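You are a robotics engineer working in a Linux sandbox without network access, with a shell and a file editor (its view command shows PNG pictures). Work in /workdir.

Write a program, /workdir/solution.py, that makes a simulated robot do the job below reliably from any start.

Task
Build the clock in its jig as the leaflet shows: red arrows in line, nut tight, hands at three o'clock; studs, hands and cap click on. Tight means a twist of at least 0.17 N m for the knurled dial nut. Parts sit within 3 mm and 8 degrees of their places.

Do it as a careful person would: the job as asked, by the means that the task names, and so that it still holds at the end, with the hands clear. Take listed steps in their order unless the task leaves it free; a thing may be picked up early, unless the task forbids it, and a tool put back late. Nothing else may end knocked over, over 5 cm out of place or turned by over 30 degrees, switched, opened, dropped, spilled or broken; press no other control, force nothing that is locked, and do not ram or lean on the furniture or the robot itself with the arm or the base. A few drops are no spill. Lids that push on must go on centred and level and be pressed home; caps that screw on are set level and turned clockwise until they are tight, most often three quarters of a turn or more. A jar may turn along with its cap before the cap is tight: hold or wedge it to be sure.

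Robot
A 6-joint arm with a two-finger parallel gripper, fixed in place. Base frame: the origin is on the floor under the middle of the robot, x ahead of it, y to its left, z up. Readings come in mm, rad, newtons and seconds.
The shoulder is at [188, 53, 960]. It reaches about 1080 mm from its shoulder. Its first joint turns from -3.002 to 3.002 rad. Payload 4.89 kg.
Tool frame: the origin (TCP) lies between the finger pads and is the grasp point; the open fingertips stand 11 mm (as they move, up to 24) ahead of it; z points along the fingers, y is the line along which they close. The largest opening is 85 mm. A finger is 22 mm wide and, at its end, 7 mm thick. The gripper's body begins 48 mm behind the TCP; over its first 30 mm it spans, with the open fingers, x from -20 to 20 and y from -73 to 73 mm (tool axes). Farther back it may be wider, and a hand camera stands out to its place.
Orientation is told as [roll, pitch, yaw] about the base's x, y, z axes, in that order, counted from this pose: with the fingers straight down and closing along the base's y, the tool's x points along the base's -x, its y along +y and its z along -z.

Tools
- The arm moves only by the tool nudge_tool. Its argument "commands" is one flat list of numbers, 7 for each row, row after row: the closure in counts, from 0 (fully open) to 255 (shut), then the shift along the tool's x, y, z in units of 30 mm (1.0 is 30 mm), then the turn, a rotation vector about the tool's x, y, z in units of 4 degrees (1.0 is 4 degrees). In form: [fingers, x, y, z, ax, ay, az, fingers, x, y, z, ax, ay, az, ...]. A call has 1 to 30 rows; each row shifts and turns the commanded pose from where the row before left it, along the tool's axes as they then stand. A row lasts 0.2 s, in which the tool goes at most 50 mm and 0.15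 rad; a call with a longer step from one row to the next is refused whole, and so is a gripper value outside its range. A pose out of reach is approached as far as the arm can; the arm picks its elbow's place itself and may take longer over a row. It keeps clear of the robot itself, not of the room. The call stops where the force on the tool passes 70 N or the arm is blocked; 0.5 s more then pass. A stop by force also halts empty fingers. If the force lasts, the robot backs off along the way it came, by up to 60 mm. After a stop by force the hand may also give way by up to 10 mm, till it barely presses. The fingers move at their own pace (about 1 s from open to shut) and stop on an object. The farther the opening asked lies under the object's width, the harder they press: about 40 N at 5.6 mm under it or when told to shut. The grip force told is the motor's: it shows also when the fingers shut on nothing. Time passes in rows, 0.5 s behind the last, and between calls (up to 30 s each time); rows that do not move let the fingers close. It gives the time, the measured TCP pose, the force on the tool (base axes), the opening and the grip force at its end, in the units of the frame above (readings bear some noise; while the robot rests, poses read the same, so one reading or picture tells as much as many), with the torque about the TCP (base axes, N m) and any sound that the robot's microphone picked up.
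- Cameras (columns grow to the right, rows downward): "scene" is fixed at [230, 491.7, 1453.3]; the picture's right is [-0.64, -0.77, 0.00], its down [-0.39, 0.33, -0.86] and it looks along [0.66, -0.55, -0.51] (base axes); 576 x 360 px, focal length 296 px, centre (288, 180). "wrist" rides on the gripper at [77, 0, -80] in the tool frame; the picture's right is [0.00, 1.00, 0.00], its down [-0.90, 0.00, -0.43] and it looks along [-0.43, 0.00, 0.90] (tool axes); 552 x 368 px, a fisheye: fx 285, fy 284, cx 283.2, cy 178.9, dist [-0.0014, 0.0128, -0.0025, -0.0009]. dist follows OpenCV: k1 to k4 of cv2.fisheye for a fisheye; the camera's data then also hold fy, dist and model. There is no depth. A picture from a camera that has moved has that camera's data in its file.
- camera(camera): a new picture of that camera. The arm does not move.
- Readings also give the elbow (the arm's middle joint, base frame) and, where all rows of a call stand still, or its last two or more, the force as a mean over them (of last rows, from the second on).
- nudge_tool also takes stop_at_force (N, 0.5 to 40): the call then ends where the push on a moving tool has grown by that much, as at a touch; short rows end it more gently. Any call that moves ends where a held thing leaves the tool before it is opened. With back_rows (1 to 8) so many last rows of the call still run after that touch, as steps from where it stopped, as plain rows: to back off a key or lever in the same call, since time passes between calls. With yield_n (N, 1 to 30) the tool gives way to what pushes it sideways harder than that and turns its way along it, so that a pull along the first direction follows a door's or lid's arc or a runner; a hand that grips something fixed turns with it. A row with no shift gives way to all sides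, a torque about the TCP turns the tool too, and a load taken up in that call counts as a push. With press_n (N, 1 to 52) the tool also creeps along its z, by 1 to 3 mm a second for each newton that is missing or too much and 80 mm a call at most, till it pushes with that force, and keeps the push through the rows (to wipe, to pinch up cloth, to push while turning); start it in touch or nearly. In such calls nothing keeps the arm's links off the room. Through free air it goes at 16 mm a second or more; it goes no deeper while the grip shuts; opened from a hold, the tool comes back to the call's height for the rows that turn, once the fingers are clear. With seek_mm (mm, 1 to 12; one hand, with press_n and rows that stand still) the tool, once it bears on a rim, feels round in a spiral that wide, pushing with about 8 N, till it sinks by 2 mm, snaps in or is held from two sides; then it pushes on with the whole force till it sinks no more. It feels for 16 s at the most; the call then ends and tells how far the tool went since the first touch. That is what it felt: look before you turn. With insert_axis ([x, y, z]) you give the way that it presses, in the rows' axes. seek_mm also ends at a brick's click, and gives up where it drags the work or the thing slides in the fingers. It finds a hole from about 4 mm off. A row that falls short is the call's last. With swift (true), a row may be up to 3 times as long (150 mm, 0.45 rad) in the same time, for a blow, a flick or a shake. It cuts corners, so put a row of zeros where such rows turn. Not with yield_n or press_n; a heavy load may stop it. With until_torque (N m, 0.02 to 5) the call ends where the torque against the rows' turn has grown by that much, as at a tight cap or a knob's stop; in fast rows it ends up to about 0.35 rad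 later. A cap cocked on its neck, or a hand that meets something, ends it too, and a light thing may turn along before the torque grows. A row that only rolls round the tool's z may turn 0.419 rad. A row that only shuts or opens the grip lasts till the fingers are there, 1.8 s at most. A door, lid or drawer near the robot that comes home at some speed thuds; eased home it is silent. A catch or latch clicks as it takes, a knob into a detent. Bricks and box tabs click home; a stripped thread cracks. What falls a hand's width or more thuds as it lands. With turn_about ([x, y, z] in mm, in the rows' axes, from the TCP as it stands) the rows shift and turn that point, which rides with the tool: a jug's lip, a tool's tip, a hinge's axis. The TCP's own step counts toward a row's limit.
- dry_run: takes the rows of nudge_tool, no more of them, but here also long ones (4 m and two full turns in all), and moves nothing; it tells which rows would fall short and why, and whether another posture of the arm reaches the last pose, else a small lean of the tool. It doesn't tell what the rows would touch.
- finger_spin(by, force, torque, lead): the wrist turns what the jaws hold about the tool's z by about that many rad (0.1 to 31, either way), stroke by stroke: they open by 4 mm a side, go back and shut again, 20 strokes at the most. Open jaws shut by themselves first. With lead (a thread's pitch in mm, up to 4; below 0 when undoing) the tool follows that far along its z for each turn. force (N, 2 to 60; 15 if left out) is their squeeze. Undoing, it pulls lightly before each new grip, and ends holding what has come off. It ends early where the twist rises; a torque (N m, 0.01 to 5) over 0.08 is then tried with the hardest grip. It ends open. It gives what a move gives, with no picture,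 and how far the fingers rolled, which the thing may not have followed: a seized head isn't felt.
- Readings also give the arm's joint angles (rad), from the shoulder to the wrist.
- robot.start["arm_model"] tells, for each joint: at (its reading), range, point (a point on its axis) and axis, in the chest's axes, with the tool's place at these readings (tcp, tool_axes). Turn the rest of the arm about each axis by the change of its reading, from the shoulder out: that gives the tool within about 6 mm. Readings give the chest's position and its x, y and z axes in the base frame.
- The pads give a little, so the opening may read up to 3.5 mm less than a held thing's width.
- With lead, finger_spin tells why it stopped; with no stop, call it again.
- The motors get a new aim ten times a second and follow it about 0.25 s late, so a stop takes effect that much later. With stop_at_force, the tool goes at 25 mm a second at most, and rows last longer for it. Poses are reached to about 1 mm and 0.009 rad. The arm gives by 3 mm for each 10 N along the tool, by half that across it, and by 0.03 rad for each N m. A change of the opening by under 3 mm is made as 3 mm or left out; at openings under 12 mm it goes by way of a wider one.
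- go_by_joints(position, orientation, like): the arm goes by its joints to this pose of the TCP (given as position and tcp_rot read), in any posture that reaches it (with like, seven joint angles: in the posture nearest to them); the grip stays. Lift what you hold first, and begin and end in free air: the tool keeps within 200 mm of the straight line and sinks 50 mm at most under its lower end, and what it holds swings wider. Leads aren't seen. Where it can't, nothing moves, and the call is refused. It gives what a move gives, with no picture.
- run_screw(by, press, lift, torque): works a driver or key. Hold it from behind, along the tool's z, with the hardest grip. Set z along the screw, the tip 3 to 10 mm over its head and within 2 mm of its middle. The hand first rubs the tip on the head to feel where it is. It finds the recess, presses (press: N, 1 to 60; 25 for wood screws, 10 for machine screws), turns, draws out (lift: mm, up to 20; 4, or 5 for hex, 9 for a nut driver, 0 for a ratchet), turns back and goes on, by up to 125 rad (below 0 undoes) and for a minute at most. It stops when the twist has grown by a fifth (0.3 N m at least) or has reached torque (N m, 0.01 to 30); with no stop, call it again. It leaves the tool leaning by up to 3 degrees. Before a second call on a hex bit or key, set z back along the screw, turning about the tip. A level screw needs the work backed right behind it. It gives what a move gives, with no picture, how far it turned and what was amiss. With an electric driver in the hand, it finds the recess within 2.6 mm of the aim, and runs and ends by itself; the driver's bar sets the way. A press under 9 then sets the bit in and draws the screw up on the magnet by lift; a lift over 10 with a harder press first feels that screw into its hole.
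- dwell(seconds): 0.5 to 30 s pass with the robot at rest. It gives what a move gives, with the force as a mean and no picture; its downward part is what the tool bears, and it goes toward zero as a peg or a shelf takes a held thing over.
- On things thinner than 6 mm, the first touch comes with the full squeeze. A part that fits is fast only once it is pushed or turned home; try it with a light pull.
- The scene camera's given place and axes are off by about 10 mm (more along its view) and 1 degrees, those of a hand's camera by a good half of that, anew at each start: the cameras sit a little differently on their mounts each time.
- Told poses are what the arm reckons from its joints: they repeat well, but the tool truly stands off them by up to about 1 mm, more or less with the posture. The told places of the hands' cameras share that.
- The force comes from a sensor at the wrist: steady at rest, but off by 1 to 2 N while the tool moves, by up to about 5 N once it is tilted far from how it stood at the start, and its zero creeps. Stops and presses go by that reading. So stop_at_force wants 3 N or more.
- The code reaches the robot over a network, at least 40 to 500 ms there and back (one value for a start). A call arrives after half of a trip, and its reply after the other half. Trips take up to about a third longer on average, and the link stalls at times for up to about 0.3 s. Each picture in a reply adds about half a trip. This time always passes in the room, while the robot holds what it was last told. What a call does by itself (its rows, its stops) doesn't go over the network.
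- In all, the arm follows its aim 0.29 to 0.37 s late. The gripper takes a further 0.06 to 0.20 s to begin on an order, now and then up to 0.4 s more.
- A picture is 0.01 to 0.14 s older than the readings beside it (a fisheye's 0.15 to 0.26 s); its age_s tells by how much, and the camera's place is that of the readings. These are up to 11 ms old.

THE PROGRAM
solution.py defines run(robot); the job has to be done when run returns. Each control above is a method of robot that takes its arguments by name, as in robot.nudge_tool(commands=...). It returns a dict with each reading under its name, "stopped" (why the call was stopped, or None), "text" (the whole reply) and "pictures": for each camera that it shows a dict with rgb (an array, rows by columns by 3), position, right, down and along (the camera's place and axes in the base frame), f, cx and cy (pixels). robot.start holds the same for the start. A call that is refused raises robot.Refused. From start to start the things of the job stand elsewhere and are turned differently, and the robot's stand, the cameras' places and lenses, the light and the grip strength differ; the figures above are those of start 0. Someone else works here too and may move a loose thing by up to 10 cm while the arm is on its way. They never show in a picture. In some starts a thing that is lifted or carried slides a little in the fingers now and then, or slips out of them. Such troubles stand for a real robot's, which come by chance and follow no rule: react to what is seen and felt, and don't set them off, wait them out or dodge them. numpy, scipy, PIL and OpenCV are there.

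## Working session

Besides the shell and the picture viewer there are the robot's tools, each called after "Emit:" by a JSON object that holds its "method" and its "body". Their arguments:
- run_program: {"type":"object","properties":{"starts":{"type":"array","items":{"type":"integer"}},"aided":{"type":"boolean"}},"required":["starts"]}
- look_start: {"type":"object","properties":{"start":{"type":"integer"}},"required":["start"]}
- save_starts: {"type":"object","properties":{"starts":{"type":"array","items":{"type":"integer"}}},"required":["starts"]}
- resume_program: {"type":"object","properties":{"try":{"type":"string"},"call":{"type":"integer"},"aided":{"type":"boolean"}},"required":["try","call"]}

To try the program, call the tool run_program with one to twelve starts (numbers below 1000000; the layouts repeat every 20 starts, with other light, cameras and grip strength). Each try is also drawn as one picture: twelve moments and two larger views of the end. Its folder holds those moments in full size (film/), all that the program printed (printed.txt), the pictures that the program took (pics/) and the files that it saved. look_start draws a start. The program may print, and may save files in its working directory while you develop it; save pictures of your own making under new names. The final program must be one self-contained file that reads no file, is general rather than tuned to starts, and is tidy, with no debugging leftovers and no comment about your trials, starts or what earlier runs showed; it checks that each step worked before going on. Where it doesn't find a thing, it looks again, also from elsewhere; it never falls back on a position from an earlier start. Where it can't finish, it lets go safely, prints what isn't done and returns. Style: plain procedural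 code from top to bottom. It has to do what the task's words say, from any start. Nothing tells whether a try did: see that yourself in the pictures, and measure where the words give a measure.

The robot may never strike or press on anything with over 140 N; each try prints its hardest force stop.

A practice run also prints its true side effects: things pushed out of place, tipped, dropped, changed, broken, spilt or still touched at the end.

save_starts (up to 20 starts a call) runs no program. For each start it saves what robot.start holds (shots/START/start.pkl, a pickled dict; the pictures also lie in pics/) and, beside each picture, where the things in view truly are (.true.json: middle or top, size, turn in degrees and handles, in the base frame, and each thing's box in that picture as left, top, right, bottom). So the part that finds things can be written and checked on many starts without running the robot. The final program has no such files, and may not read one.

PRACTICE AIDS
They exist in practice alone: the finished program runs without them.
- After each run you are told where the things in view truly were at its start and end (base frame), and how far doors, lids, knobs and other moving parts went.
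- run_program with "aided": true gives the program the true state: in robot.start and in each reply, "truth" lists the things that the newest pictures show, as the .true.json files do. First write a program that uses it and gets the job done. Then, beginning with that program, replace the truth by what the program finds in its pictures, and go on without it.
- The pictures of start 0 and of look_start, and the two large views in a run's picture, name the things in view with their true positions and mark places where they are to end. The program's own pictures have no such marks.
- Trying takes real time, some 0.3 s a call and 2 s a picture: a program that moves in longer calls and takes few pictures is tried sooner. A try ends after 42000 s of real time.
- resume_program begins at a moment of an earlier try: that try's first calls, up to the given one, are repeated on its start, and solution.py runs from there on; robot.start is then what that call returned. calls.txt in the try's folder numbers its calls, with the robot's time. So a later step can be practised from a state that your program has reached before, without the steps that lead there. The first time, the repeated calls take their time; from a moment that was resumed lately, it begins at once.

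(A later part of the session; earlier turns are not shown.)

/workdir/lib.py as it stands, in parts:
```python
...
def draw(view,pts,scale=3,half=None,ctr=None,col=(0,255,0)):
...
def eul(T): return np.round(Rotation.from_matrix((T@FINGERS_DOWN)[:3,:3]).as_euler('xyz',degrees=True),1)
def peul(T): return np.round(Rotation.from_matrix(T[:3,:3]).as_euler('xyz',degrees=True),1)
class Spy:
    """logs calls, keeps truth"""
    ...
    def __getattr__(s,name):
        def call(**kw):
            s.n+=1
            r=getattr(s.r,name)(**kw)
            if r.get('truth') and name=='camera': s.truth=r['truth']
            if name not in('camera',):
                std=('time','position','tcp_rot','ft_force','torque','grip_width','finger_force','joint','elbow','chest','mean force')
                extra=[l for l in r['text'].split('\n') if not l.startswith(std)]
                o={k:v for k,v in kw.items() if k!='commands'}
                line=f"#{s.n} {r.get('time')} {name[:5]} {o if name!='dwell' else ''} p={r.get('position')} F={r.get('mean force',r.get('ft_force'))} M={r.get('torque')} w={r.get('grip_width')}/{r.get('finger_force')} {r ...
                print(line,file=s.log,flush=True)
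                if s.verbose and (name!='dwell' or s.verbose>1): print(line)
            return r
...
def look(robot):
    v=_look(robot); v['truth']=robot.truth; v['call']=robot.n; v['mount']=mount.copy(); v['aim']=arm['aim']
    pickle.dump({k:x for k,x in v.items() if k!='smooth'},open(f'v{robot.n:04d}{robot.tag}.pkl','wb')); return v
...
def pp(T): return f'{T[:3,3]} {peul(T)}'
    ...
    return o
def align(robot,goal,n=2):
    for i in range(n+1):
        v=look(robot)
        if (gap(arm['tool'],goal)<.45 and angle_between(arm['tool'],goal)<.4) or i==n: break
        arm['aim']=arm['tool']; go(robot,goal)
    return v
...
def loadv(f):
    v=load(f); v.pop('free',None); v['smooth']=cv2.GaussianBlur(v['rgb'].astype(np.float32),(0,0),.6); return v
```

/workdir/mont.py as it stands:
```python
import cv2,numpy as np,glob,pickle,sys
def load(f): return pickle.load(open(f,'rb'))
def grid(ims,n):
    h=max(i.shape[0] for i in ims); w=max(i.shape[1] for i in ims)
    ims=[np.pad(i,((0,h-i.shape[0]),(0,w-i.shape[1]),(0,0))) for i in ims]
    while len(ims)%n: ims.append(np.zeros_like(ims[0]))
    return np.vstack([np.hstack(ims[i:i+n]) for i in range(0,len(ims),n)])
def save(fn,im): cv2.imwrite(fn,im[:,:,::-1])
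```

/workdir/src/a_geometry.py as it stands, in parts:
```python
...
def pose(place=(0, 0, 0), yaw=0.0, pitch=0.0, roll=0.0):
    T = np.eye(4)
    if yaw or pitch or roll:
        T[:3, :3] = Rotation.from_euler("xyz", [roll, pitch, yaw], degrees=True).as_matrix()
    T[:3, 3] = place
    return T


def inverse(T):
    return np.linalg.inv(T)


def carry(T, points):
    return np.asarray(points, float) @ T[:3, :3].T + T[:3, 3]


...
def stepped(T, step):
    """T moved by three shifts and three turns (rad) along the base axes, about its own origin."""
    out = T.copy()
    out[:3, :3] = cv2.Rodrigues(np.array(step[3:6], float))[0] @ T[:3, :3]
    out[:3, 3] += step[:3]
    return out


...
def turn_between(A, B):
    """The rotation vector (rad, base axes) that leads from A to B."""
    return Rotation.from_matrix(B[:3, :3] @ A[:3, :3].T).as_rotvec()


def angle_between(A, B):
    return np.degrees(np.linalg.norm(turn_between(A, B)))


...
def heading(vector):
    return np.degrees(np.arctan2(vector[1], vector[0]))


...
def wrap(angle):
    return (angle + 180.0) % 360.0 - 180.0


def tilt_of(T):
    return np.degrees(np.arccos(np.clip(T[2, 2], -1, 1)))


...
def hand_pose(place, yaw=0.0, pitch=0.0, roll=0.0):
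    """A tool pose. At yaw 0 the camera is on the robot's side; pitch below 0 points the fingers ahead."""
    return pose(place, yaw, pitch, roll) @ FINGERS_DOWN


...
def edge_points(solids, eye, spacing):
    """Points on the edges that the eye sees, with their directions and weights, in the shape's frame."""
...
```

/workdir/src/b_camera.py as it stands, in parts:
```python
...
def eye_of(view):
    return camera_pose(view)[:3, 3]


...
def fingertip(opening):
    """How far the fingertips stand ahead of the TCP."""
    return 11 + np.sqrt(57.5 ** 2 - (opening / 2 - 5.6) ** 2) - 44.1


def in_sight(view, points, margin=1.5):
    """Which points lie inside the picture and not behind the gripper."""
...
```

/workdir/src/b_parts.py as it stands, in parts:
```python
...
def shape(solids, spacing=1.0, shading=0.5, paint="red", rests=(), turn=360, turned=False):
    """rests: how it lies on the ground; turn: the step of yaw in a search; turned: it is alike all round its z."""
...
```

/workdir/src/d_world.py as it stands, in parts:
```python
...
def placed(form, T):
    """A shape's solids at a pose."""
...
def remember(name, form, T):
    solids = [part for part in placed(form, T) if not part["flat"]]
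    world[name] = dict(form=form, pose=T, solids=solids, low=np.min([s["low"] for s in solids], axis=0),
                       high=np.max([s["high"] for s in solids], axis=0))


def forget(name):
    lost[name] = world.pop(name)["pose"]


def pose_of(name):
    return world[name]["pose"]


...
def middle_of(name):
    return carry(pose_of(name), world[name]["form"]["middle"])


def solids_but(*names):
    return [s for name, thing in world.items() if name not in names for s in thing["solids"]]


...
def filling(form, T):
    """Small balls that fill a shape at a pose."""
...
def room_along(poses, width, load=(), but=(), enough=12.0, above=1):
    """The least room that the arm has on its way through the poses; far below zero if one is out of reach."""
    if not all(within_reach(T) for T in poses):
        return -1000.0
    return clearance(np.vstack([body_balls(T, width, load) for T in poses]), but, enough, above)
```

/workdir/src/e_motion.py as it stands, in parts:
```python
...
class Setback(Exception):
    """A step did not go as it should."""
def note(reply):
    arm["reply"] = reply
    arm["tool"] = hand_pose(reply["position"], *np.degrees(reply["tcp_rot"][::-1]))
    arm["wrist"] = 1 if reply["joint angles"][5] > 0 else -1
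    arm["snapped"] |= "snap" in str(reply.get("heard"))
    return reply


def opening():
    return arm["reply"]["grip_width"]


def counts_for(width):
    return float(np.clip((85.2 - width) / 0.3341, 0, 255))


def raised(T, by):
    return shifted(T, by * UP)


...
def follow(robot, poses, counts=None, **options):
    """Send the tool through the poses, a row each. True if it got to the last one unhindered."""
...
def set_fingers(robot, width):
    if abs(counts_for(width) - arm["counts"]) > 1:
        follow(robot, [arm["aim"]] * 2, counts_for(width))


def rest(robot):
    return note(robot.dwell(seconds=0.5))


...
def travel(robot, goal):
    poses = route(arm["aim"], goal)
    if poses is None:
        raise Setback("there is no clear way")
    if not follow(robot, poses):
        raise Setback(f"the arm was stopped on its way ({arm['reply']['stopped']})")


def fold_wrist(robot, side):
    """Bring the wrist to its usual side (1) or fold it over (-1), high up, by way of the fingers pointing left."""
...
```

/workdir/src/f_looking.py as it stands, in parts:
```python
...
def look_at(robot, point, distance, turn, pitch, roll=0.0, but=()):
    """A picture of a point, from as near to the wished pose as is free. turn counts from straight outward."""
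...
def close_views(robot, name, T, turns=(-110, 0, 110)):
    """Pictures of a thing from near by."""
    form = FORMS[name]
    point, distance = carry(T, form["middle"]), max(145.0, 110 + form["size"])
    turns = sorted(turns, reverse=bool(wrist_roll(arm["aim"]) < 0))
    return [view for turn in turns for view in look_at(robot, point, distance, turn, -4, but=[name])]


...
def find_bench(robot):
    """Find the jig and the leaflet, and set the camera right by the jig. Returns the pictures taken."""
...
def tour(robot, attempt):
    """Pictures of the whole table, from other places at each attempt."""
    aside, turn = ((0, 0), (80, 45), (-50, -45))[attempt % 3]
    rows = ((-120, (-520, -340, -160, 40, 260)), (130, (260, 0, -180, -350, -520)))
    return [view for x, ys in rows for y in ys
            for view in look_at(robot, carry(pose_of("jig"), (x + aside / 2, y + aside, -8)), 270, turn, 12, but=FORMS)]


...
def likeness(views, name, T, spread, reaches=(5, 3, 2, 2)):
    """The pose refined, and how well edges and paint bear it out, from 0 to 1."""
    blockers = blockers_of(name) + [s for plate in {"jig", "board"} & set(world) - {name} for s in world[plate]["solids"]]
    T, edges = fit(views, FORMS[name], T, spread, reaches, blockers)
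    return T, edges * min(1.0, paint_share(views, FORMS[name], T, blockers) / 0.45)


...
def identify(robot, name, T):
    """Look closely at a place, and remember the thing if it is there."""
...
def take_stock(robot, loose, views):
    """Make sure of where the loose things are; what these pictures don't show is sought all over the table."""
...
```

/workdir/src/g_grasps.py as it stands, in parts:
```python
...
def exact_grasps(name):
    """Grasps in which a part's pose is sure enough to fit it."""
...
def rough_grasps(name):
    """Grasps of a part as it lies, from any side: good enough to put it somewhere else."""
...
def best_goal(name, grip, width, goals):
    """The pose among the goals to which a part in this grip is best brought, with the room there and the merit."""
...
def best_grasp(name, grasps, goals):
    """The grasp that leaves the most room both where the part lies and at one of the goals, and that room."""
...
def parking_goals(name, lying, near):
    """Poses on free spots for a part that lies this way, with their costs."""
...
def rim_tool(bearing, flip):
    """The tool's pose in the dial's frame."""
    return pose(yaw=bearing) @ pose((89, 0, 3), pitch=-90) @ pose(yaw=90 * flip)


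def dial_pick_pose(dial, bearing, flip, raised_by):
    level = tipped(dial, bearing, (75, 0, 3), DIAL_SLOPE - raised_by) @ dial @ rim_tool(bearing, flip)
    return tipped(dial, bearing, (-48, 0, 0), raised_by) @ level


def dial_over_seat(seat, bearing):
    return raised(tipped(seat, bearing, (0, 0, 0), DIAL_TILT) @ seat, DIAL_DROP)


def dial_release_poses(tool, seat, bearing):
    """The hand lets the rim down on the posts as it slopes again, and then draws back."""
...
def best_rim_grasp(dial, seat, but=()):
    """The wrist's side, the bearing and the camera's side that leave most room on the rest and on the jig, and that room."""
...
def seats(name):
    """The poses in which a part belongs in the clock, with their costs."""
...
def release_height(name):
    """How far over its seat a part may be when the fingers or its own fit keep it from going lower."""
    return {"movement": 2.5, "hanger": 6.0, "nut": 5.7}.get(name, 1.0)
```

```bash
cd /workdir && cat > src/h_handling.py <<'E'
# ---------------------------------------------------------------- taking, carrying and setting down

# How far a held part may be off, in mm and degrees, along and about the tool's axes.
IN_HAND = np.array([2, 0.4, 1.5, 0.6, 4, 3])


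def correct(robot, goal):
    """Move by what is missing to the goal; the arm takes its aim in whole millimetres. False if nothing is."""
    missing = np.round(0.9 * (goal[:3, 3] - arm["tool"][:3, 3]))
    if not missing.any() and angle_between(arm["tool"], goal) < 0.6:
        return False
    go(robot, stepped(arm["aim"], np.r_[missing, turn_between(arm["tool"], goal)]), step=10, turn=4)
    return True


def descend(robot, goal):
    """Go straight down to the goal's height, or until something is touched. Returns the height that is left."""
    go(robot, raised(arm["aim"], goal[2, 3] - arm["tool"][2, 3]), step=2, stop_at_force=4)
    return arm["tool"][2, 3] - goal[2, 3]


def rise(robot, by):
    if not go(robot, raised(arm["aim"], by), step=9):
        raise Setback(f"the arm was stopped as it rose ({arm['reply']['stopped']})")


def push_down(robot, force, rows=6, **options):
    follow(robot, [arm["aim"]] * rows, press_n=force, insert_axis=(-arm["aim"][2, :3]).tolist(), **options)


def sight_again(robot, name, spread):
    """Make sure that a part is still in its place, and take its pose from here."""
    T, quality = likeness([look(robot)], name, pose_of(name), spread)
    if quality < 0.3 or gap(T, pose_of(name)) > 3:
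        forget(name)
        raise Setback(f"the {name} is no longer where it was")
    remember(name, FORMS[name], T)


def hold(name, grip):
    arm.update(held=name, grip=grip, load=filling(FORMS[name], grip))


def empty_hand():
    lost[arm["held"]] = arm["tool"] @ arm["grip"]
    arm.update(held=None, grip=None, load=())


def shut_on(robot, name, grip, width):
    set_fingers(robot, 0)
    forget(name)
    if not width - 4.5 < opening() < width + 4:
        missed = opening()
        set_fingers(robot, max(missed, width) + 8)
        raise Setback(f"the fingers closed to {missed} mm on the {name}")
    hold(name, grip)
    arm.update(width=opening(), snapped=False)


def let_go(robot):
    set_fingers(robot, arm["width"] + 7)
    empty_hand()


def still_held():
    return opening() > arm["width"] / 2


def check_grip(view):
    """See how the part sits in the fingers now."""
    name = arm["held"]
    if not still_held():
        raise Setback(f"the {name} has slipped out")
    spread = [4, 4, 2, 1, 1, 1] if name == "dial" else IN_HAND
    T, quality = fit([view], FORMS[name], view["tool"] @ arm["grip"], spread, (7, 5, 3, 2, 2), axes=view["tool"][:3, :3])
    hold(name, inverse(view["tool"]) @ T)
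    return quality


def pick(robot, name, grasp):
    set_fingers(robot, grasp["open"])
    travel(robot, raised(pose_of(name) @ grasp["tool"], 35))
    sight_again(robot, name, [1.5, 1.5, 0.3, 0.3, 0.3, 2])
    tool = pose_of(name) @ grasp["tool"]
    correct(robot, raised(tool, 35))
    if descend(robot, tool) > 3:
        forget(name)
        raise Setback(f"the fingers met something over the {name}")
    off = (inverse(arm["tool"]) @ tool)[:3, 3] * [1, 0, 1]
    shut_on(robot, name, pose(off) @ grasp["grip"], grasp["width"])
    rise(robot, 45)
    if grasp["exact"]:
        check_grip(look(robot))


def put_down(robot):
    """Lay the held part on a free spot."""
    name = arm["held"]
    goals = parking_goals(name, FORMS[name]["rests"][0], arm["tool"][:3, 3])
    goal, room, _ = best_goal(name, arm["grip"], arm["width"], goals)
    if room < -20:
        raise Setback(f"there is no place for the {name}")
    tool = goal @ inverse(arm["grip"])
    travel(robot, raised(tool, 25))
    descend(robot, raised(tool, -2))
    let_go(robot)
    rise(robot, 40)


def track_clock(views, blockers=()):
    """Follow the clock, which has some play in its jig, as these pictures show it."""
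    names = built or ["jig"]
    frame = pose_of(names[0])
    whole = shape([part for name in names for part in placed(world[name]["form"], inverse(frame) @ pose_of(name))], 1.2, 0.4)
    spread = [1.5, 1.5, 0.4, 0.05, 0.05, 2] if built else [1, 1, 0.2, 0.02, 0.02, 0.02]
    T, quality = fit(views, whole, frame, spread, (6, 4, 2, 2), [*blockers, *solids_but("room", "jig", *names)])
    if quality > 0.3:
        for name in names:
            remember(name, world[name]["form"], T @ inverse(frame) @ pose_of(name))
    return quality


def hover(robot, goal_of, height):
    """Hold the part exactly this high over the pose that goal_of() gives. Returns the tool's pose down there."""
    travel(robot, raised(goal_of() @ inverse(arm["grip"]), height + 20))
    for turn in range(4):
        view = look(robot)
        check_grip(view)
        track_clock([view], placed(FORMS[arm["held"]], view["tool"] @ arm["grip"]))
        home = goal_of() @ inverse(arm["grip"])
        if turn == 3 or not correct(robot, raised(home, height)):
            return home


def lower_into_place(robot, home, slack):
    """Lower the held part until it is within slack of home, feeling for the hole where it bears on a rim."""
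    for _ in range(3):
        if descend(robot, home) <= slack or arm["snapped"] or not still_held():
            break
        push_down(robot, 8, rows=2, seek_mm=2)
        if arm["tool"][2, 3] - home[2, 3] <= slack or np.linalg.norm((arm["tool"] - home)[:2, 3]) > 3.5:
            break
    return still_held() and (arm["snapped"] or arm["tool"][2, 3] - home[2, 3] <= slack)


def recover(robot):
    """After a setback: back off upward, put down what is still held, and unfold the wrist."""
    rest(robot)
    arm["aim"] = arm["tool"]
    if arm["held"] and not still_held():
        empty_hand()
    go(robot, raised(arm["aim"], np.clip(900 - arm["aim"][2, 3], 5, 50)), step=5, stop_at_force=15)
    if arm["held"]:
        put_down(robot)
    fold_wrist(robot, 1)
E
cat > src/i_steps.py <<'E'
# ---------------------------------------------------------------- the steps of the job


def loose_things():
    return [name for name in FORMS if name not in built]


def find(robot, name):
    """Make sure that a part's pose is known: look where it was last, then round about, then all over the table."""
    if name in world:
        return
    set_fingers(robot, 85)
    views = []
    if name in lost:
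        place = lost[name][:3, 3] * [1, 1, 0]
        views = [view for turn in (-60, 60) for view in look_at(robot, place + TABLE * UP, 250, turn, 5, but=FORMS)]
    take_stock(robot, loose_things(), views)
    if name not in world:
        raise Setback(f"the {name} is not to be seen")


def park(robot, name):
    """Move a part to a free spot, where it can be taken from any side."""
    goals = parking_goals(name, FORMS[name]["rests"][0], middle_of(name))
    grasp, room = best_grasp(name, exact_grasps(name) + rough_grasps(name), goals)
    if grasp is None:
        raise Setback(f"there is no room to take the {name}")
    pick(robot, name, grasp)
    put_down(robot)
    set_fingers(robot, 85)
    identify(robot, name, lost[name])


def clear_jig(robot):
    """Move away the parts that lie where the clock is to be."""
    while True:
        near = [name for name in loose_things() if name in world and name not in ("board", "dial", "movement")
                and np.linalg.norm((middle_of(name) - pose_of("jig")[:3, 3])[:2]) < 105 + FORMS[name]["size"]]
        if not near:
            return
        name = max(near, key=lambda other: middle_of(other)[2])
        park(robot, name)
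        find(robot, name)


def sits_right(name):
    """Whether a part is in its seat, or as near as it gets before it is pressed or screwed home."""
    T = pose_of(name)
    seat = min((goal for goal, _ in seats(name)), key=lambda goal: angle_between(goal, T))
    off = T[:3, 3] - seat[:3, 3]
    loose = name == "nut" or "stud" in name
    return (np.linalg.norm(off[:2]) < 3 and -2 < off[2] < (8 if loose else 2.2) and tilt_of(T) < (12 if loose else 5)
            and (FORMS[name]["turned"] or abs(wrap(heading(T[:3, 0]) - heading(seat[:3, 0]))) < 5))


def look_at_seat(robot, name, T):
    """See whether and how a part sits in the clock."""
    set_fingers(robot, 85)
    views = close_views(robot, name, T, (-60, 60))
    if built:
        track_clock(views, placed(FORMS[name], T))
    T, quality = likeness(views, name, T, [2, 2, 2, 3, 3, 5], (7, 5, 3, 2, 2))
    if quality > 0.3:
        remember(name, FORMS[name], T)


def insert(robot, name):
    """Bring the held part into its seat and let go."""
    goal, room, _ = best_goal(name, arm["grip"], arm["width"], seats(name))
    if room < -2:
        raise Setback(f"the {name} does not sit well in the fingers")

    def goal_of():
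        return min((seat for seat, _ in seats(name)), key=lambda seat: angle_between(seat, goal))

    height = 14 if name == "movement" else 10 if "stud" in name else SHAFT_TIP + 4 - goal[2, 3]
    slack = {"movement": 3.5, "hanger": 6.5, "nut": 7.5}.get(name, 3.5 if "stud" in name else 2.5)
    for _ in range(3):
        home = hover(robot, goal_of, height)
        if lower_into_place(robot, raised(home, release_height(name) - 1), slack - release_height(name) + 1):
            break
        rise(robot, home[2, 3] + height + 10 - arm["tool"][2, 3])
    else:
        raise Setback(f"the {name} does not go into its place")
    for force in (15, 30) if "hand" in name or name == "cap" else ():
        if not arm["snapped"]:
            push_down(robot, force)
    let_go(robot)
    rise(robot, 45)
    look_at_seat(robot, name, raised(goal_of(), 5.7 * (name == "nut")))


def transfer(robot, name):
    """Take a part to its seat, or to a free spot if that gives a better grasp."""
    grasp, room = best_grasp(name, exact_grasps(name), seats(name))
    if room < 1.5 and np.linalg.norm((pose_of(name) - lost.get(name, np.eye(4)))[:2, 3]) > 10 or grasp is None:
        park(robot, name)
    else:
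        pick(robot, name, grasp)
        insert(robot, name)


def take_dial(robot, bearing, flip):
    def pick_pose(raised_by=0):
        return dial_pick_pose(pose_of("dial"), bearing, flip, raised_by)

    back = pose((0, 0, -40))
    set_fingers(robot, 22)
    travel(robot, raised(pick_pose() @ back, 50))
    go(robot, pick_pose() @ back, step=10, stop_at_force=6)
    sight_again(robot, "dial", [1.5, 1.5, 0.3, 0.1, 0.1, 0.5])
    correct(robot, pick_pose() @ back)
    try:
        if not go(robot, arm["aim"] @ inverse(back), step=5, stop_at_force=4):
            raise Setback("the fingers met the dial's rim")
        follow(robot, [pick_pose(angle) for angle in range(1, 13)])
        lifted = [pick_pose(angle) for angle in np.linspace(13, DIAL_SLOPE, 7)]
        shut_on(robot, "dial", inverse(rim_tool(bearing, flip)), 6)
    except Setback:
        go(robot, arm["aim"] @ back, step=8)
        raise
    follow(robot, lifted)
    rise(robot, 70)
    check_grip(look(robot))


def lay_dial(robot, seat, bearing):
    poses = dial_release_poses(arm["aim"], seat, bearing)
    set_fingers(robot, 14)
    empty_hand()
    follow(robot, poses, [counts_for(min(22, 14 + i)) for i in range(len(poses))])
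    rise(robot, 60)


def transfer_dial(robot, name):
    side, bearing, flip, room = best_rim_grasp(pose_of("dial"), seats("dial")[0][0])
    if room < 0:
        raise Setback("there is no room to take the dial")
    fold_wrist(robot, side)
    take_dial(robot, bearing, flip)
    for _ in range(3):
        home = hover(robot, lambda: dial_over_seat(seats("dial")[0][0], bearing), SHAFT_TIP + 5 - 768 - DIAL_DROP)
        if lower_into_place(robot, home, 2.5):
            break
        rise(robot, 40)
    else:
        raise Setback("the dial does not go over the shaft")
    lay_dial(robot, seats("dial")[0][0], bearing)
    fold_wrist(robot, 1)
    look_at_seat(robot, "dial", seats("dial")[0][0])


def seat_part(robot, name):
    for _ in range(3):
        if "dial" not in built:
            clear_jig(robot) if name == "movement" else None
        find(robot, name)
        if sits_right(name):
            built.append(name)
            return
        (transfer_dial if name == "dial" else transfer)(robot, name)
    raise Setback(f"the {name} is not in its place")


def upright_over(name, place, width):
    """An upright tool pose at a place in the clock, turned so that it has the most room."""
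    poses = [hand_pose(place, heading(place - SHOULDER) + turn) for turn in (0, -30, 30, -60, 60, -90, 90, -120, 120)]
    return max(poses, key=lambda T: room_along([T, raised(T, 10), raised(T, 30)], width, but=[name, "movement", "dial"], enough=6))


def stand_over(robot, name, height, width):
    """Hold the upright hand exactly over a part in the clock, with its fingertips this high."""
    def goal():
        return upright_over(name, np.array([*pose_of(name)[:2, 3], height + fingertip(width)]), width)

    set_fingers(robot, width)
    travel(robot, raised(goal(), 15))
    track_clock([look(robot)])
    correct(robot, goal())


def tighten_nut(robot, name):
    grip_height = DIAL_FACE + 2.5 + fingertip(24)
    stand_over(robot, name, SHAFT_TIP + 3, 36)
    place = np.array([*arm["tool"][:2, 3], grip_height])
    if descend(robot, pose(place)) > 2:
        raise Setback("the fingers met something beside the nut")
    for _ in range(12):
        reply = note(robot.finger_spin(by=6.28, force=20, torque=0.25, lead=1.0))
        arm.update(aim=arm["tool"], counts=counts_for(opening()))
        if reply["stopped"]:
            break
        correct(robot, hand_pose(place, heading(-arm["tool"][:3, 0])))
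    tight = "torque asked" in str(reply["stopped"])
    rise(robot, 45)
    look_at_seat(robot, name, seats(name)[0][0])
    if not tight or pose_of(name)[2, 3] > DIAL_FACE + 1.5:
        raise Setback("the nut is not tight on the dial")


def press_home(robot, name):
    """Press a part with the fingertips until it clicks; they straddle the shaft where it sticks out."""
    if arm["snapped"]:
        return
    top = pose_of(name)[2, 3] + FORMS[name]["corners"][:, 2].max()
    width = {"hour hand": 7, "minute hand": 6}.get(name, 0)
    stand_over(robot, name, top + 8 if width == 0 else SHAFT_TIP + 4, width)
    if descend(robot, pose((0, 0, top - 6 + fingertip(width)))) < 1:
        raise Setback(f"the fingertips did not meet the {name}")
    for force in (15, 30, 45, 52):
        if not arm["snapped"]:
            push_down(robot, force)
    rise(robot, 30)
    if not arm["snapped"]:
        raise Setback(f"the {name} did not click")


def survey(robot, name):
    views = find_bench(robot)
    take_stock(robot, loose_things(), views + tour(robot, 0))


def attempt(robot, step, name):
    """Do a step, and after a setback begin it afresh."""
    for tries in range(6):
        try:
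            if tries:
                recover(robot)
            return step(robot, name)
        except (Setback, robot.Refused) as why:
            print(f"{name}: {why}")
    raise Setback(f"gave up on the {name}")


STEPS = [(survey, "table"), (seat_part, "movement"), (seat_part, "hanger"), (seat_part, "dial"),
         (seat_part, "nut"), (tighten_nut, "nut"),
         *[(step, name) for name in ["white stud", *BRASS_STUDS, "hour hand", "minute hand", "cap"]
           for step in (seat_part, press_home)]]


def run(robot):
    note(robot.start)
    arm["aim"] = arm["tool"]
    for step, name in STEPS:
        attempt(robot, step, name)
    rise(robot, 60)
E
cat > devrun.py <<'E'
"""dev wrapper: logs calls, saves views and a checkpoint at each step"""
import lib,sys,traceback
from lib import *
def dump(robot,i):
    st=dict(i=i,world={k:w['pose'] for k,w in world.items()},lost=dict(lost),built=list(built),arm=dict(arm),mount=mount.copy(),cast=cast.copy(),n=robot.n)
    pickle.dump(st,open(f'ck{i:02d}.pkl','wb'))
ALL=dict(FORMS,jig=JIG,room=ROOM,leaflet=LEAFLET,**{'dial rest':DIAL_REST})
def restore(f):
    st=load(f); world.clear(); lost.clear(); lost.update(st['lost']); built[:]=st['built']; arm.update(st['arm']); mount[:]=st['mount']; cast[:]=st['cast']
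    for k,T in st['world'].items():
        if k!='unknown': remember(k,ALL[k],T)
    return st
R=[None]
def say(*a):
    if R[0]: print('  >',*a,file=R[0].log,flush=True)
def wrapf(name,fmt):
    f=getattr(lib,name)
    def g(*a,**k):
        r=f(*a,**k); say(name,fmt(r,*a,**k)); return r
    setattr(lib,name,g)
wrapf('check_grip',lambda r,v:f"{arm['held']} q={r:.2f} {pp(arm['grip'])}")
wrapf('track_clock',lambda r,*a:f"q={r:.2f} {pp(pose_of('dial' if 'dial' in built else (built or ['jig'])[0]))}")
wrapf('descend',lambda r,*a:f"left {r:.1f}")
wrapf('hover',lambda r,rb,g,h:f"err {(arm['tool']-raised(r,h))[:3,3]} {angle_between(arm['tool'],r):.1f} tool {eul(r)}")
wrapf('best_grasp',lambda r,n,*a:f"{n} room {r[1]:.1f} "+(f"cost {r[0]['cost']:.1f} exact {r[0]['exact']} tool {eul(pose_of(n)@r[0]['tool'])}" if r[0] else ''))
wrapf('best_rim_grasp',lambda r,*a:str(r))
wrapf('identify',lambda r,rb,n,T:f"{n} {r} {pp(pose_of(n) if r else T)}")
wrapf('sits_right',lambda r,n:f"{n} {r} {pp(pose_of(n))}")
_lk=lib.likeness
def lk(views,name,T,*a,**k):
    r=_lk(views,name,T,*a,**k); who=sys._getframe(1).f_code.co_name
    if who in('sight_again','look_at_seat','recognise','seen_in_place') and (who!='seen_in_place' or r[1]<.35): say(who,name,f'q={r[1]:.2f} moved {(r[0]-T)[:3,3]} {angle_between(T,r[0]):.1f} -> {pp(r[0])}')
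    return r
lib.likeness=lk
def main(robot,ck=None,until=99,verbose=False):
    t0=time.time(); robot=Spy(robot,verbose); R[0]=robot; first=0
    if ck:
        st=restore(ck); first=st['i']; robot.n=st['n']; note(robot.start)
    else: note(robot.start); arm['aim']=arm['tool']
    try:
        for i,(step,name) in enumerate(lib.STEPS):
            if first<=i<until:
                dump(robot,i); robot.tag=f'_{i:02d}'; say('=====',i,step.__name__,name,round(time.time()-t0)); lib.attempt(robot,step,name)
        dump(robot,min(until,len(lib.STEPS)))
        if until==99: rise(robot,60)
    except Exception: print(traceback.format_exc()[-700:])
    print('calls',robot.n,'wall',round(time.time()-t0))
E
cat > solution.py <<'E'
import sys; sys.path.insert(0,'/workdir')
import devrun
def run(robot): devrun.main(robot)
E
python3 - <<'E'
import re
s=open('/workdir/lib.py').read()
s=s.replace("def align(robot,goal,n=2):","def align0(robot,goal,n=2):")
s=s.replace("o={k:v for k,v in kw.items() if k!='commands'}","o={k:v for k,v in kw.items() if k not in('commands','insert_axis')}; o.update({'rows':len(kw['commands'])//7} if 'commands' in kw else {}); o.update({'H':r['heard']} if 'heard' in r else {})")
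s=s.replace("{r['stopped'] or ''} {extra or ''}\"","{str(extra or '').replace('; the commanded pose is now the measured one','').replace('the force on the tool changed by as much as was asked','FORCE')}\"")
open('/workdir/lib.py','w').write(s)
E
python3 -c "import devrun"
```

```text
(no output)
```

Emit:
{"method": "run_program", "body": {"starts": [110], "aided": true}}

```text
start 110: the program ran to its end; ended at 1918 s after 1091 calls; force stops 0; side effects: none; picture: runs/022_start110/film.png
truly, at the start (base frame, mm): clock movement middle [474.0, -530.0, 768.0], turned -70.0 degrees; clock hanger middle [639.0, -280.0, 745.0], turned -37.0 degrees; poured dial middle [481.0, 37.0, 771.0], turned -34.0 degrees; knurled dial nut middle [429.0, -182.0, 744.0], turned 78.0 degrees; twelve stud middle [424.0, -325.0, 747.0], turned -114.0 degrees; hour stud middle [648.0, -558.0, 747.0], turned 123.0 degrees; hour stud middle [709.0, -396.0, 747.0], turned -50.0 degrees; hour stud middle [414.0, -379.0, 747.0], turned 147.0 degrees; short hour hand middle [610.0, -418.0, 759.0], turned -87.0 degrees; long minute hand middle [622.0, -494.0, 759.0], turned -87.0 degrees; centre cap middle [506.0, -356.0, 745.0], turned -109.0 degrees; clock parts board middle [600.0, -425.0, 753.0], turned -87.0 degrees
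truly, at the end (base frame, mm): clock movement middle [560.0, -150.0, 776.0], turned -90.0 degrees; clock hanger middle [575.0, -134.0, 771.0], turned -43.0 degrees; poured dial middle [481.0, 37.0, 771.0], turned -34.0 degrees; knurled dial nut middle [429.0, -182.0, 744.0], turned 78.0 degrees; twelve stud middle [424.0, -325.0, 747.0], turned -114.0 degrees; centre cap middle [506.0, -356.0, 745.0], turned -109.0 degrees; dial rest middle [481.0, 37.0, 754.0], turned -59.0 degrees; clock leaflet middle [848.0, -54.0, 873.0], turned -100.0 degrees
hanger: the hanger has slipped out
hanger: the hanger is not to be seen
hanger: the hanger is not to be seen
hanger: the hanger is not to be seen
hanger: the hanger is not to be seen
hanger: the hanger is not to be seen
Traceback (most recent call last):
  File "/workdir/devrun.py", line 43, in main
    dump(robot,i); robot.tag=f'_{i:02d}'; say('=====',i,step.__name__,name,round(time.time()-t0)); lib.attempt(robot,step,name)
                                                                                                   ~~~~~~~~~~~^^^^^^^^^^^^^^^^^
  File "/workdir/src/i_steps.py", line 232, in attempt
    raise Setback(f"gave up on the {name}")
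lib.Setback: gave up on the hanger

calls 1091 wall 1254
```

```bash
cd /workdir/runs/022_start110 && grep -n "  >" log.txt | cut -c1-190 | head -70
```

```text
1:  > ===== 0 survey table 0
50:  > recognise board q=0.76 moved [ 0.04  0.   -0.03] 0.1 -> [ 608.98 -399.78  747.92] [-0.1  0.3  2.7]
51:  > identify board True [ 608.98 -399.78  747.92] [-0.1  0.3  2.7]
58:  > recognise dial q=0.81 moved [0.01 0.01 0.01] 0.0 -> [481.14  37.24 768.08] [ 0.1  0.1 55.5]
59:  > identify dial True [481.14  37.24 768.08] [ 0.1  0.1 55.5]
66:  > recognise movement q=0.75 moved [-0.02 -0.04  0.01] 0.1 -> [ 473.79 -529.97  740.16] [-0.2  0.2 19.9]
67:  > identify movement True [ 473.79 -529.97  740.16] [-0.2  0.2 19.9]
74:  > recognise hour hand q=0.60 moved [-0.04 -0.02  0.03] 0.4 -> [ 608.98 -399.71  756.86] [ -1.    1.4 -87.3]
75:  > identify hour hand True [ 608.98 -399.71  756.86] [ -1.    1.4 -87.3]
82:  > recognise minute hand q=0.72 moved [0.   0.01 0.01] 0.3 -> [ 595.38 -495.31  756.66] [1.9 1.1 2.7]
83:  > identify minute hand True [ 595.38 -495.31  756.66] [1.9 1.1 2.7]
90:  > recognise nut q=0.77 moved [ 0.   -0.    0.02] 0.0 -> [ 428.75 -181.98  740.12] [-0. -0.  0.]
91:  > identify nut True [ 428.75 -181.98  740.12] [-0. -0.  0.]
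98:  > recognise cap q=0.78 moved [-0.    0.    0.04] 0.0 -> [ 506.23 -356.22  740.33] [ 0. -0. -0.]
99:  > identify cap True [ 506.23 -356.22  740.33] [ 0. -0. -0.]
106:  > recognise brass stud A q=0.60 moved [0.02 0.   0.17] 0.1 -> [ 649.68 -561.41  747.65] [179.7  90.  -57.8]
107:  > identify brass stud A True [ 649.68 -561.41  747.65] [179.7  90.  -57.8]
114:  > recognise brass stud B q=0.58 moved [-0.03 -0.03  0.15] 0.4 -> [ 417.49 -380.79  747.63] [  1.3  90.  148.2]
115:  > identify brass stud B True [ 417.49 -380.79  747.63] [  1.3  90.  148.2]
122:  > recognise brass stud C q=0.55 moved [-0.03  0.02  0.18] 0.3 -> [ 707.04 -393.96  747.72] [ -3.6  90.  -52.9]
123:  > identify brass stud C True [ 707.04 -393.96  747.72] [ -3.6  90.  -52.9]
130:  > recognise white stud q=0.56 moved [-0.02  0.04  0.22] 0.2 -> [ 425.82 -321.91  747.78] [178.5  90.   64.8]
131:  > identify white stud True [ 425.82 -321.91  747.78] [178.5  90.   64.8]
138:  > recognise hanger q=0.67 moved [-0.   -0.   -0.03] 0.3 -> [ 626.23 -297.86  745.49] [  0.9 -22.   53.1]
139:  > identify hanger True [ 626.23 -297.86  745.49] [  0.9 -22.   53.1]
140:  > ===== 1 seat_part movement 198
141:  > sits_right movement False [ 473.79 -529.97  740.16] [-0.2  0.2 19.9]
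142:  > best_grasp movement room 2.3 cost 0.0 exact True tool [ -0.2  -0.2 -70.1]
146:  > sight_again movement q=0.75 moved [ 0.28 -0.51 -0.36] 0.1 -> [ 474.07 -530.48  739.8 ] [-0.3  0.2 19.8]
149:  > descend left 0.9
153:  > check_grip movement q=0.69 [ 0.59 -0.1  28.69] [-179.2    0.1   90. ]
156:  > check_grip movement q=0.70 [ 0.59 -0.12 28.68] [-178.9    0.    89.9]
157:  > track_clock q=0.82 [ 559.95 -149.97  748.88] [0. 0. 0.]
160:  > check_grip movement q=0.69 [ 0.56 -0.1  28.73] [-178.9    0.1   89.9]
161:  > track_clock q=0.80 [ 560.13 -149.85  748.81] [0. 0. 0.]
164:  > check_grip movement q=0.67 [ 0.55 -0.1  28.78] [-178.9    0.1   90. ]
165:  > track_clock q=0.80 [ 560.27 -150.03  748.48] [-0.  0. -0.]
166:  > hover err [-0.35  0.2  -0.1 ] 0.4 tool [ -0.1  -1.1 -90. ]
168:  > descend left 4.9
177:  > look_at_seat movement q=0.69 moved [-0.29 -0.14 -0.32] 0.6 -> [ 559.97 -150.17  748.16] [0.  0.5 0.5]
178:  > sits_right movement True [ 559.97 -150.17  748.16] [0.  0.5 0.5]
179:  > ===== 2 seat_part hanger 249
180:  > sits_right hanger False [ 626.23 -297.86  745.49] [  0.9 -22.   53.1]
181:  > best_grasp hanger room 1.4 cost 1.3 exact True tool [  -0.8    7.  -126.7]
182:  > best_grasp hanger room 4.0 cost 0.0 exact True tool [  -0.9   22.  -126.9]
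187:  > sight_again hanger q=0.67 moved [-0.39  0.11 -0.01] 0.4 -> [ 625.83 -297.75  745.48] [  0.8 -22.2  52.8]
190:  > descend left -0.2
194:  > check_grip hanger q=0.60 [-20.75  -0.11  18.83] [179.8  -0.1   0.2]
197:  > descend left 1.5
207:  > recognise hanger q=0.64 moved [-0.   -0.01  0.  ] 0.2 -> [ 461.63 -508.52  745.29] [  0.1 -24.2 120.2]
208:  > identify hanger True [ 461.63 -508.52  745.29] [  0.1 -24.2 120.2]
209:  > sits_right hanger False [ 461.63 -508.52  745.29] [  0.1 -24.2 120.2]
210:  > best_grasp hanger room 1.4 cost 1.3 exact True tool [ -0.1   9.2 -59.8]
214:  > sight_again hanger q=0.72 moved [ 0.03 -0.1  -0.07] 0.3 -> [ 461.66 -508.62  745.23] [  0.1 -24.2 119.9]
217:  > descend left -0.3
221:  > check_grip hanger q=0.62 [-22.58  -0.11  29.26] [-179.9   14.2    0.1]
224:  > check_grip hanger q=0.67 [-22.31  -0.12  29.41] [179.9  13.2  -0.1]
225:  > track_clock q=0.59 [ 560.06 -149.69  748.09] [0.  0.5 0.4]
228:  > check_grip hanger q=0.72 [-22.01  -0.14  29.14] [179.8  13.2  -0. ]
229:  > track_clock q=0.50 [ 559.36 -150.33  748.44] [0.  0.5 0.3]
232:  > check_grip hanger q=0.69 [-22.17  -0.22  29.24] [179.8  13.2   0.1]
233:  > track_clock q=0.53 [ 559.08 -150.4   748.67] [0.  0.5 1.2]
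236:  > check_grip hanger q=0.64 [-20.68  -0.45  27.13] [179.6  16.1   0.2]
237:  > track_clock q=0.54 [ 559.56 -150.28  748.81] [0.  0.5 0.2]
238:  > hover err [ 0.91 -0.21  2.63] 2.5 tool [  -0.4  -16.1 -179.7]
240:  > descend left 15.5
243:  > descend left 15.5
248:  > check_grip hanger q=0.63 [-20.76  -0.6   23.48] [179.6  10.7   0.2]
249:  > track_clock q=0.55 [ 559.92 -150.26  748.92] [0.  0.5 0.2]
252:  > check_grip hanger q=0.66 [-20.44  -0.68  23.  ] [179.5  10.8   0.3]
```

View /workdir/runs/022_start110/film.png

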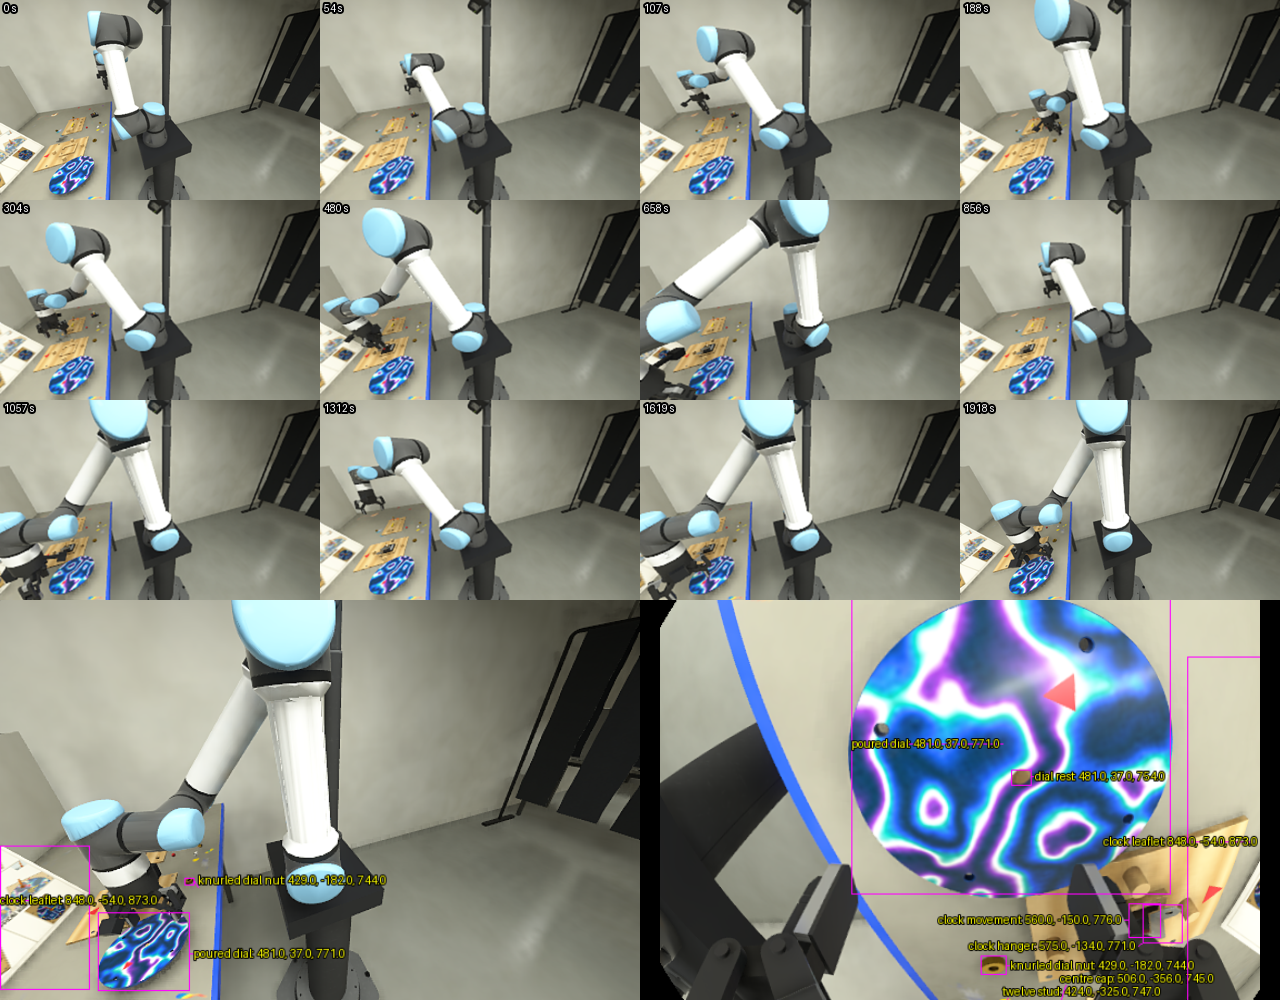

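```bash
cd /workdir/runs/022_start110 && sed -n '166,172p;222,290p' log.txt | cut -c1-260 | sed 's/ M=\[[^]]*\]//; s/nudge //' | grep -v "dwell"
```

```text
  > hover err [-0.35  0.2  -0.1 ] 0.4 tool [ -0.1  -1.1 -90. ]
#191 338.8 {'stop_at_force': 4, 'rows': 7} p=[560.0, -150.8, 783.7] F=[-0.8, 0.1, -0.6] w=56.0/45.7 ["stopped in row 7: FORCE; the commanded pose now lies on the row's line, as far along as the tool got"]
  > descend left 4.9
#192 356.8 {'press_n': 8, 'seek_mm': 2, 'rows': 2} p=[560.4, -151.3, 776.5] F=[1.14, -0.68, 6.95] w=56.0/45.6 ['the tool went since the first touch: [0.6, -0.6, -0.4]']
#193 358.6 {'rows': 2} p=[560.4, -151.3, 776.5] F=[-0.44, 0.34, 0.33] w=62.8/0.1 
#194 360.4 {'rows': 5} p=[559.5, -151.5, 818.9] F=[-0.5, 0.5, -0.2] w=62.8/0.0 
#195 362.4 {'rows': 2} p=[559.5, -151.5, 818.9] F=[-0.74, 0.54, -0.21] w=84.8/0.1 
#237 449.7 {'rows': 20} p=[587.0, -149.1, 851.3] F=[-0.36, 0.92, 0.08] w=24.1/46.8 
  > check_grip hanger q=0.67 [-22.31  -0.12  29.41] [179.9  13.2  -0.1]
  > track_clock q=0.59 [ 560.06 -149.69  748.09] [0.  0.5 0.4]
#240 452.3 {'rows': 2} p=[588.2, -150.0, 834.8] F=[0.3, 1.0, 0.2] w=24.1/46.3 
  > check_grip hanger q=0.72 [-22.01  -0.14  29.14] [179.8  13.2  -0. ]
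  > track_clock q=0.50 [ 559.36 -150.33  748.44] [0.  0.5 0.3]
#243 454.7 {'rows': 1} p=[587.0, -149.6, 832.9] F=[-0.1, 0.4, 0.5] w=24.1/46.6 
  > check_grip hanger q=0.69 [-22.17  -0.22  29.24] [179.8  13.2   0.1]
  > track_clock q=0.53 [ 559.08 -150.4   748.67] [0.  0.5 1.2]
#246 457.0 {'rows': 1} p=[587.8, -150.9, 831.7] F=[-0.1, 1.0, 0.4] w=24.1/46.6 
  > check_grip hanger q=0.64 [-20.68  -0.45  27.13] [179.6  16.1   0.2]
  > track_clock q=0.54 [ 559.56 -150.28  748.81] [0.  0.5 0.2]
  > hover err [ 0.91 -0.21  2.63] 2.5 tool [  -0.4  -16.1 -179.7]
#249 462.1 {'stop_at_force': 4, 'rows': 21} p=[587.3, -150.9, 807.3] F=[0.7, 0.4, 1.1] w=24.1/47.2 ["stopped in row 16: FORCE; the commanded pose now lies on the row's line, as far along as the tool got"]
  > descend left 15.5
#250 479.5 {'press_n': 8, 'seek_mm': 2, 'rows': 2} p=[586.1, -150.0, 807.4] F=[0.88, 0.73, 7.98] w=24.1/46.5 ['the tool went since the first touch: [-1.2, 0.6, 0.1]']
#251 480.7 {'stop_at_force': 4, 'rows': 8} p=[586.0, -149.4, 807.3] F=[1.4, 0.4, 1.0] w=24.1/47.2 ["stopped in row 3: FORCE; the commanded pose now lies on the row's line, as far along as the tool got"]
  > descend left 15.5
#252 498.2 {'press_n': 8, 'seek_mm': 2, 'rows': 2} p=[590.6, -149.6, 804.9] F=[1.03, -0.06, 7.89] w=24.1/46.6 ['the tool went since the first touch: [4.4, -0.6, -2.3]']
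#253 499.8 {'rows': 4} p=[590.5, -149.8, 835.9] F=[-0.3, 0.5, -0.2] w=24.1/46.6 
#254 501.2 {'rows': 3} p=[587.4, -150.7, 846.4] F=[-0.47, 0.64, -0.29] w=24.1/46.8 
  > check_grip hanger q=0.63 [-20.76  -0.6   23.48] [179.6  10.7   0.2]
  > track_clock q=0.55 [ 559.92 -150.26  748.92] [0.  0.5 0.2]
#257 503.8 {'rows': 2} p=[585.5, -150.4, 830.1] F=[-0.5, 0.4, 0.0] w=24.1/46.9 
  > check_grip hanger q=0.66 [-20.44  -0.68  23.  ] [179.5  10.8   0.3]
  > track_clock q=0.55 [ 559.69 -150.49  749.08] [0.  0.5 0.5]
#260 506.2 {'rows': 1} p=[583.8, -152.0, 828.4] F=[-0.2, 0.2, 0.5] w=24.1/46.8 
  > check_grip hanger q=0.64 [-20.55  -0.7   23.1 ] [179.5  10.6   0.5]
  > track_clock q=0.55 [ 559.53 -150.33  749.31] [0.  0.5 0.1]
#263 508.5 {'rows': 1} p=[584.6, -150.9, 827.4] F=[-0.5, 0.5, 0.2] w=24.1/46.6 
  > check_grip hanger q=0.64 [-20.4   -0.68  22.88] [179.4  10.7   0.3]
  > track_clock q=0.54 [ 559.48 -150.28  749.44] [ 0.   0.5 -0.1]
  > hover err [ 0.72  0.1  -0.35] 0.1 tool [  -0.6  -10.7 -179.6]
#266 512.5 {'stop_at_force': 4, 'rows': 19} p=[584.4, -150.7, 807.2] F=[-0.3, 0.0, 0.2] w=0.0/37.7 ['stopped in row 11: the held thing left the tool']
  > descend left 17.0
#267 514.1 {'rows': 4} p=[584.2, -150.3, 838.0] F=[-0.1, 0.7, 0.0] w=0.0/37.6 
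#268 515.5 {'rows': 3} p=[583.8, -151.4, 847.9] F=[-0.3, 0.62, 0.17] w=0.0/37.7 
#272 520.7 {'stop_at_force': 15, 'rows': 10} p=[584.1, -150.4, 897.3] F=[-0.1, 0.9, 0.4] w=0.0/37.8 
#273 523.1 {'rows': 2} p=[584.1, -150.4, 897.4] F=[-0.44, 0.8, -0.02] w=85.2/0.0 
#274 527.3 {'rows': 17} p=[560.0, -149.9, 893.2] F=[-0.02, 0.4, 0.25] w=85.2/0.1 
#277 533.4 {'rows': 20} p=[559.9, -150.0, 893.1] F=[-0.35, 0.5, 0.51] w=85.2/0.1 
#280 540.2 {'rows': 13} p=[445.1, 51.8, 835.2] F=[-0.67, 0.5, 0.37] w=85.2/0.0 
#283 546.0 {'rows': 18} p=[474.8, 34.4, 835.4] F=[-0.47, 0.33, 0.19] w=85.2/0.1 
#286 551.7 {'rows': 18} p=[448.1, 13.0, 835.1] F=[-0.2, 0.53, 0.32] w=85.2/0.1 
  > recognise hanger q=0.23 moved [0.48 0.04 0.52] 1.2 -> [473.78  43.08 780.59] [   5.3  -19.4 -153.4]
  > identify hanger False [472.09  43.19 778.61] [   0.   -22.5 -150. ]
#289 555.5 {'rows': 3} p=[430.6, 8.5, 835.0] F=[-0.22, 0.13, 0.48] w=85.2/0.0 
#292 561.2 {'rows': 18} p=[455.8, 27.6, 835.9] F=[-0.51, 0.01, 0.34] w=85.2/0.0 
#295 566.9 {'rows': 18} p=[427.1, 47.4, 836.2] F=[-0.26, 0.25, 0.44] w=85.2/0.1 
  > recognise hanger q=0.26 moved [ 0.01  0.23 -0.43] 1.0 -> [431.37  49.26 777.53] [ -6.1 -17.9 -77.8]
  > identify hanger False [439.74   6.35 778.61] [  0.  -22.5 100. ]
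```

```bash
cd /workdir && cat > sv.py <<'E'
"""sv.py rundir name call call ... : overlay of held-part fits"""
from devrun import *
def lv(d,c):
    v=loadv(glob.glob(f'/workdir/runs/{d}/v{c:04d}*')[0]); mount[:]=v['mount']; return v
def calls(d,a,b): return [int(os.path.basename(f)[1:5]) for f in sorted(glob.glob(f'/workdir/runs/{d}/v*.pkl')) if a<=int(os.path.basename(f)[1:5])<=b]
def tru(v,key): return [(t['centre'],t['yaw'],t['tilt']) for t in v['truth'] or [] if key in t['name']]
def over(v,form,T,half=70,scale=3,ctr=None,sp=1.5):
    p=carry(T,edge_points(form['solids'],carry(inverse(T),eye_of(v)),sp)[0]); p=p[in_sight(v,p)]
    return draw(v,p,scale,half,carry(T,form['middle']) if ctr is None else ctr)
E
cat > t1.py <<'E'
from sv import *
d='022_start110'; cs=calls(d,230,266); print(cs); ims=[]
G=pose((-22.3,-0.1,29.3),0,13.3,180)
for c in cs:
    v=lv(d,c); T,q=fit([v],HANGER,v['tool']@G,IN_HAND,(7,5,3,2,2),axes=v['tool'][:3,:3])
    print(c,pp(inverse(v['tool'])@T),round(q,2),carry(T,(20,0,-7.75)),peul(T),tru(v,'hanger'))
    ims.append(over(v,HANGER,v['tool']@G,80,2,sp=4))
save('v/a.png',grid(ims,4))
E
python3 t1.py
```

```text
[230, 236, 239, 242, 245, 248, 256, 259, 262, 265]
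230 [-24.22  -0.14  31.14] [180.   13.8  -1.5] 0.23 [ 451.14 -492.21  778.75] [  0.1 -22.9 122.1] [([451.0, -490.0, 745.0], 30.0, 22)]
236 [-22.61  -0.16  29.31] [-179.9   14.1    0.1] 0.62 [ 450.8  -490.06  791.68] [  0.  -23.5 120. ] [([451.0, -490.0, 791.0], 30.0, 22)]
239 [-22.26  -0.11  29.36] [179.8  13.2  -0.1] 0.67 [ 578.32 -149.1   820.26] [-0.1  1.1  0.8] [([578.0, -149.0, 820.0], -89.0, 1)]
242 [-21.92  -0.14  29.05] [179.9  13.3  -0. ] 0.72 [ 580.39 -149.92  804.08] [-0.1 -0.1 -0.3] [([580.0, -150.0, 803.0], -90.0, 0)]
245 [-22.2   -0.2   29.28] [180.   13.2   0.2] 0.69 [ 578.95 -149.49  802.03] [-0.  -0.1 -0.4] [([579.0, -149.0, 801.0], -90.0, 0)]
248 [-21.01  -0.25  27.52] [179.9  15.9   0.1] 0.62 [ 581.42 -150.74  803.2 ] [ 0.1 -2.3  0.2] [([579.0, -151.0, 800.0], -90.0, 1)]
256 [-20.76  -0.36  26.18] [179.9  14.7   0. ] 0.54 [ 580.17 -150.    818.69] [ 0.3  1.5 -1.1] [([577.0, -150.0, 816.0], -91.0, 10)]
259 [-20.77  -0.24  28.27] [179.8  17.7  -0.1] 0.59 [ 580.6  -150.15  801.12] [ 0.4 -6.7  0.4] [([577.0, -150.0, 799.0], -90.0, 5)]
262 [-21.71  -0.25  28.21] [179.9  15.7   0.4] 0.56 [ 578.44 -151.45  798.79] [ 0.3 -5.2 -0.1] [([576.0, -151.0, 797.0], -90.0, 4)]
265 [-21.92  -0.24  27.82] [-180.    14.7    0.3] 0.56 [ 578.42 -150.48  797.76] [ 0.7 -4.1 -0. ] [([577.0, -150.0, 796.0], -90.0, 5)]
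```

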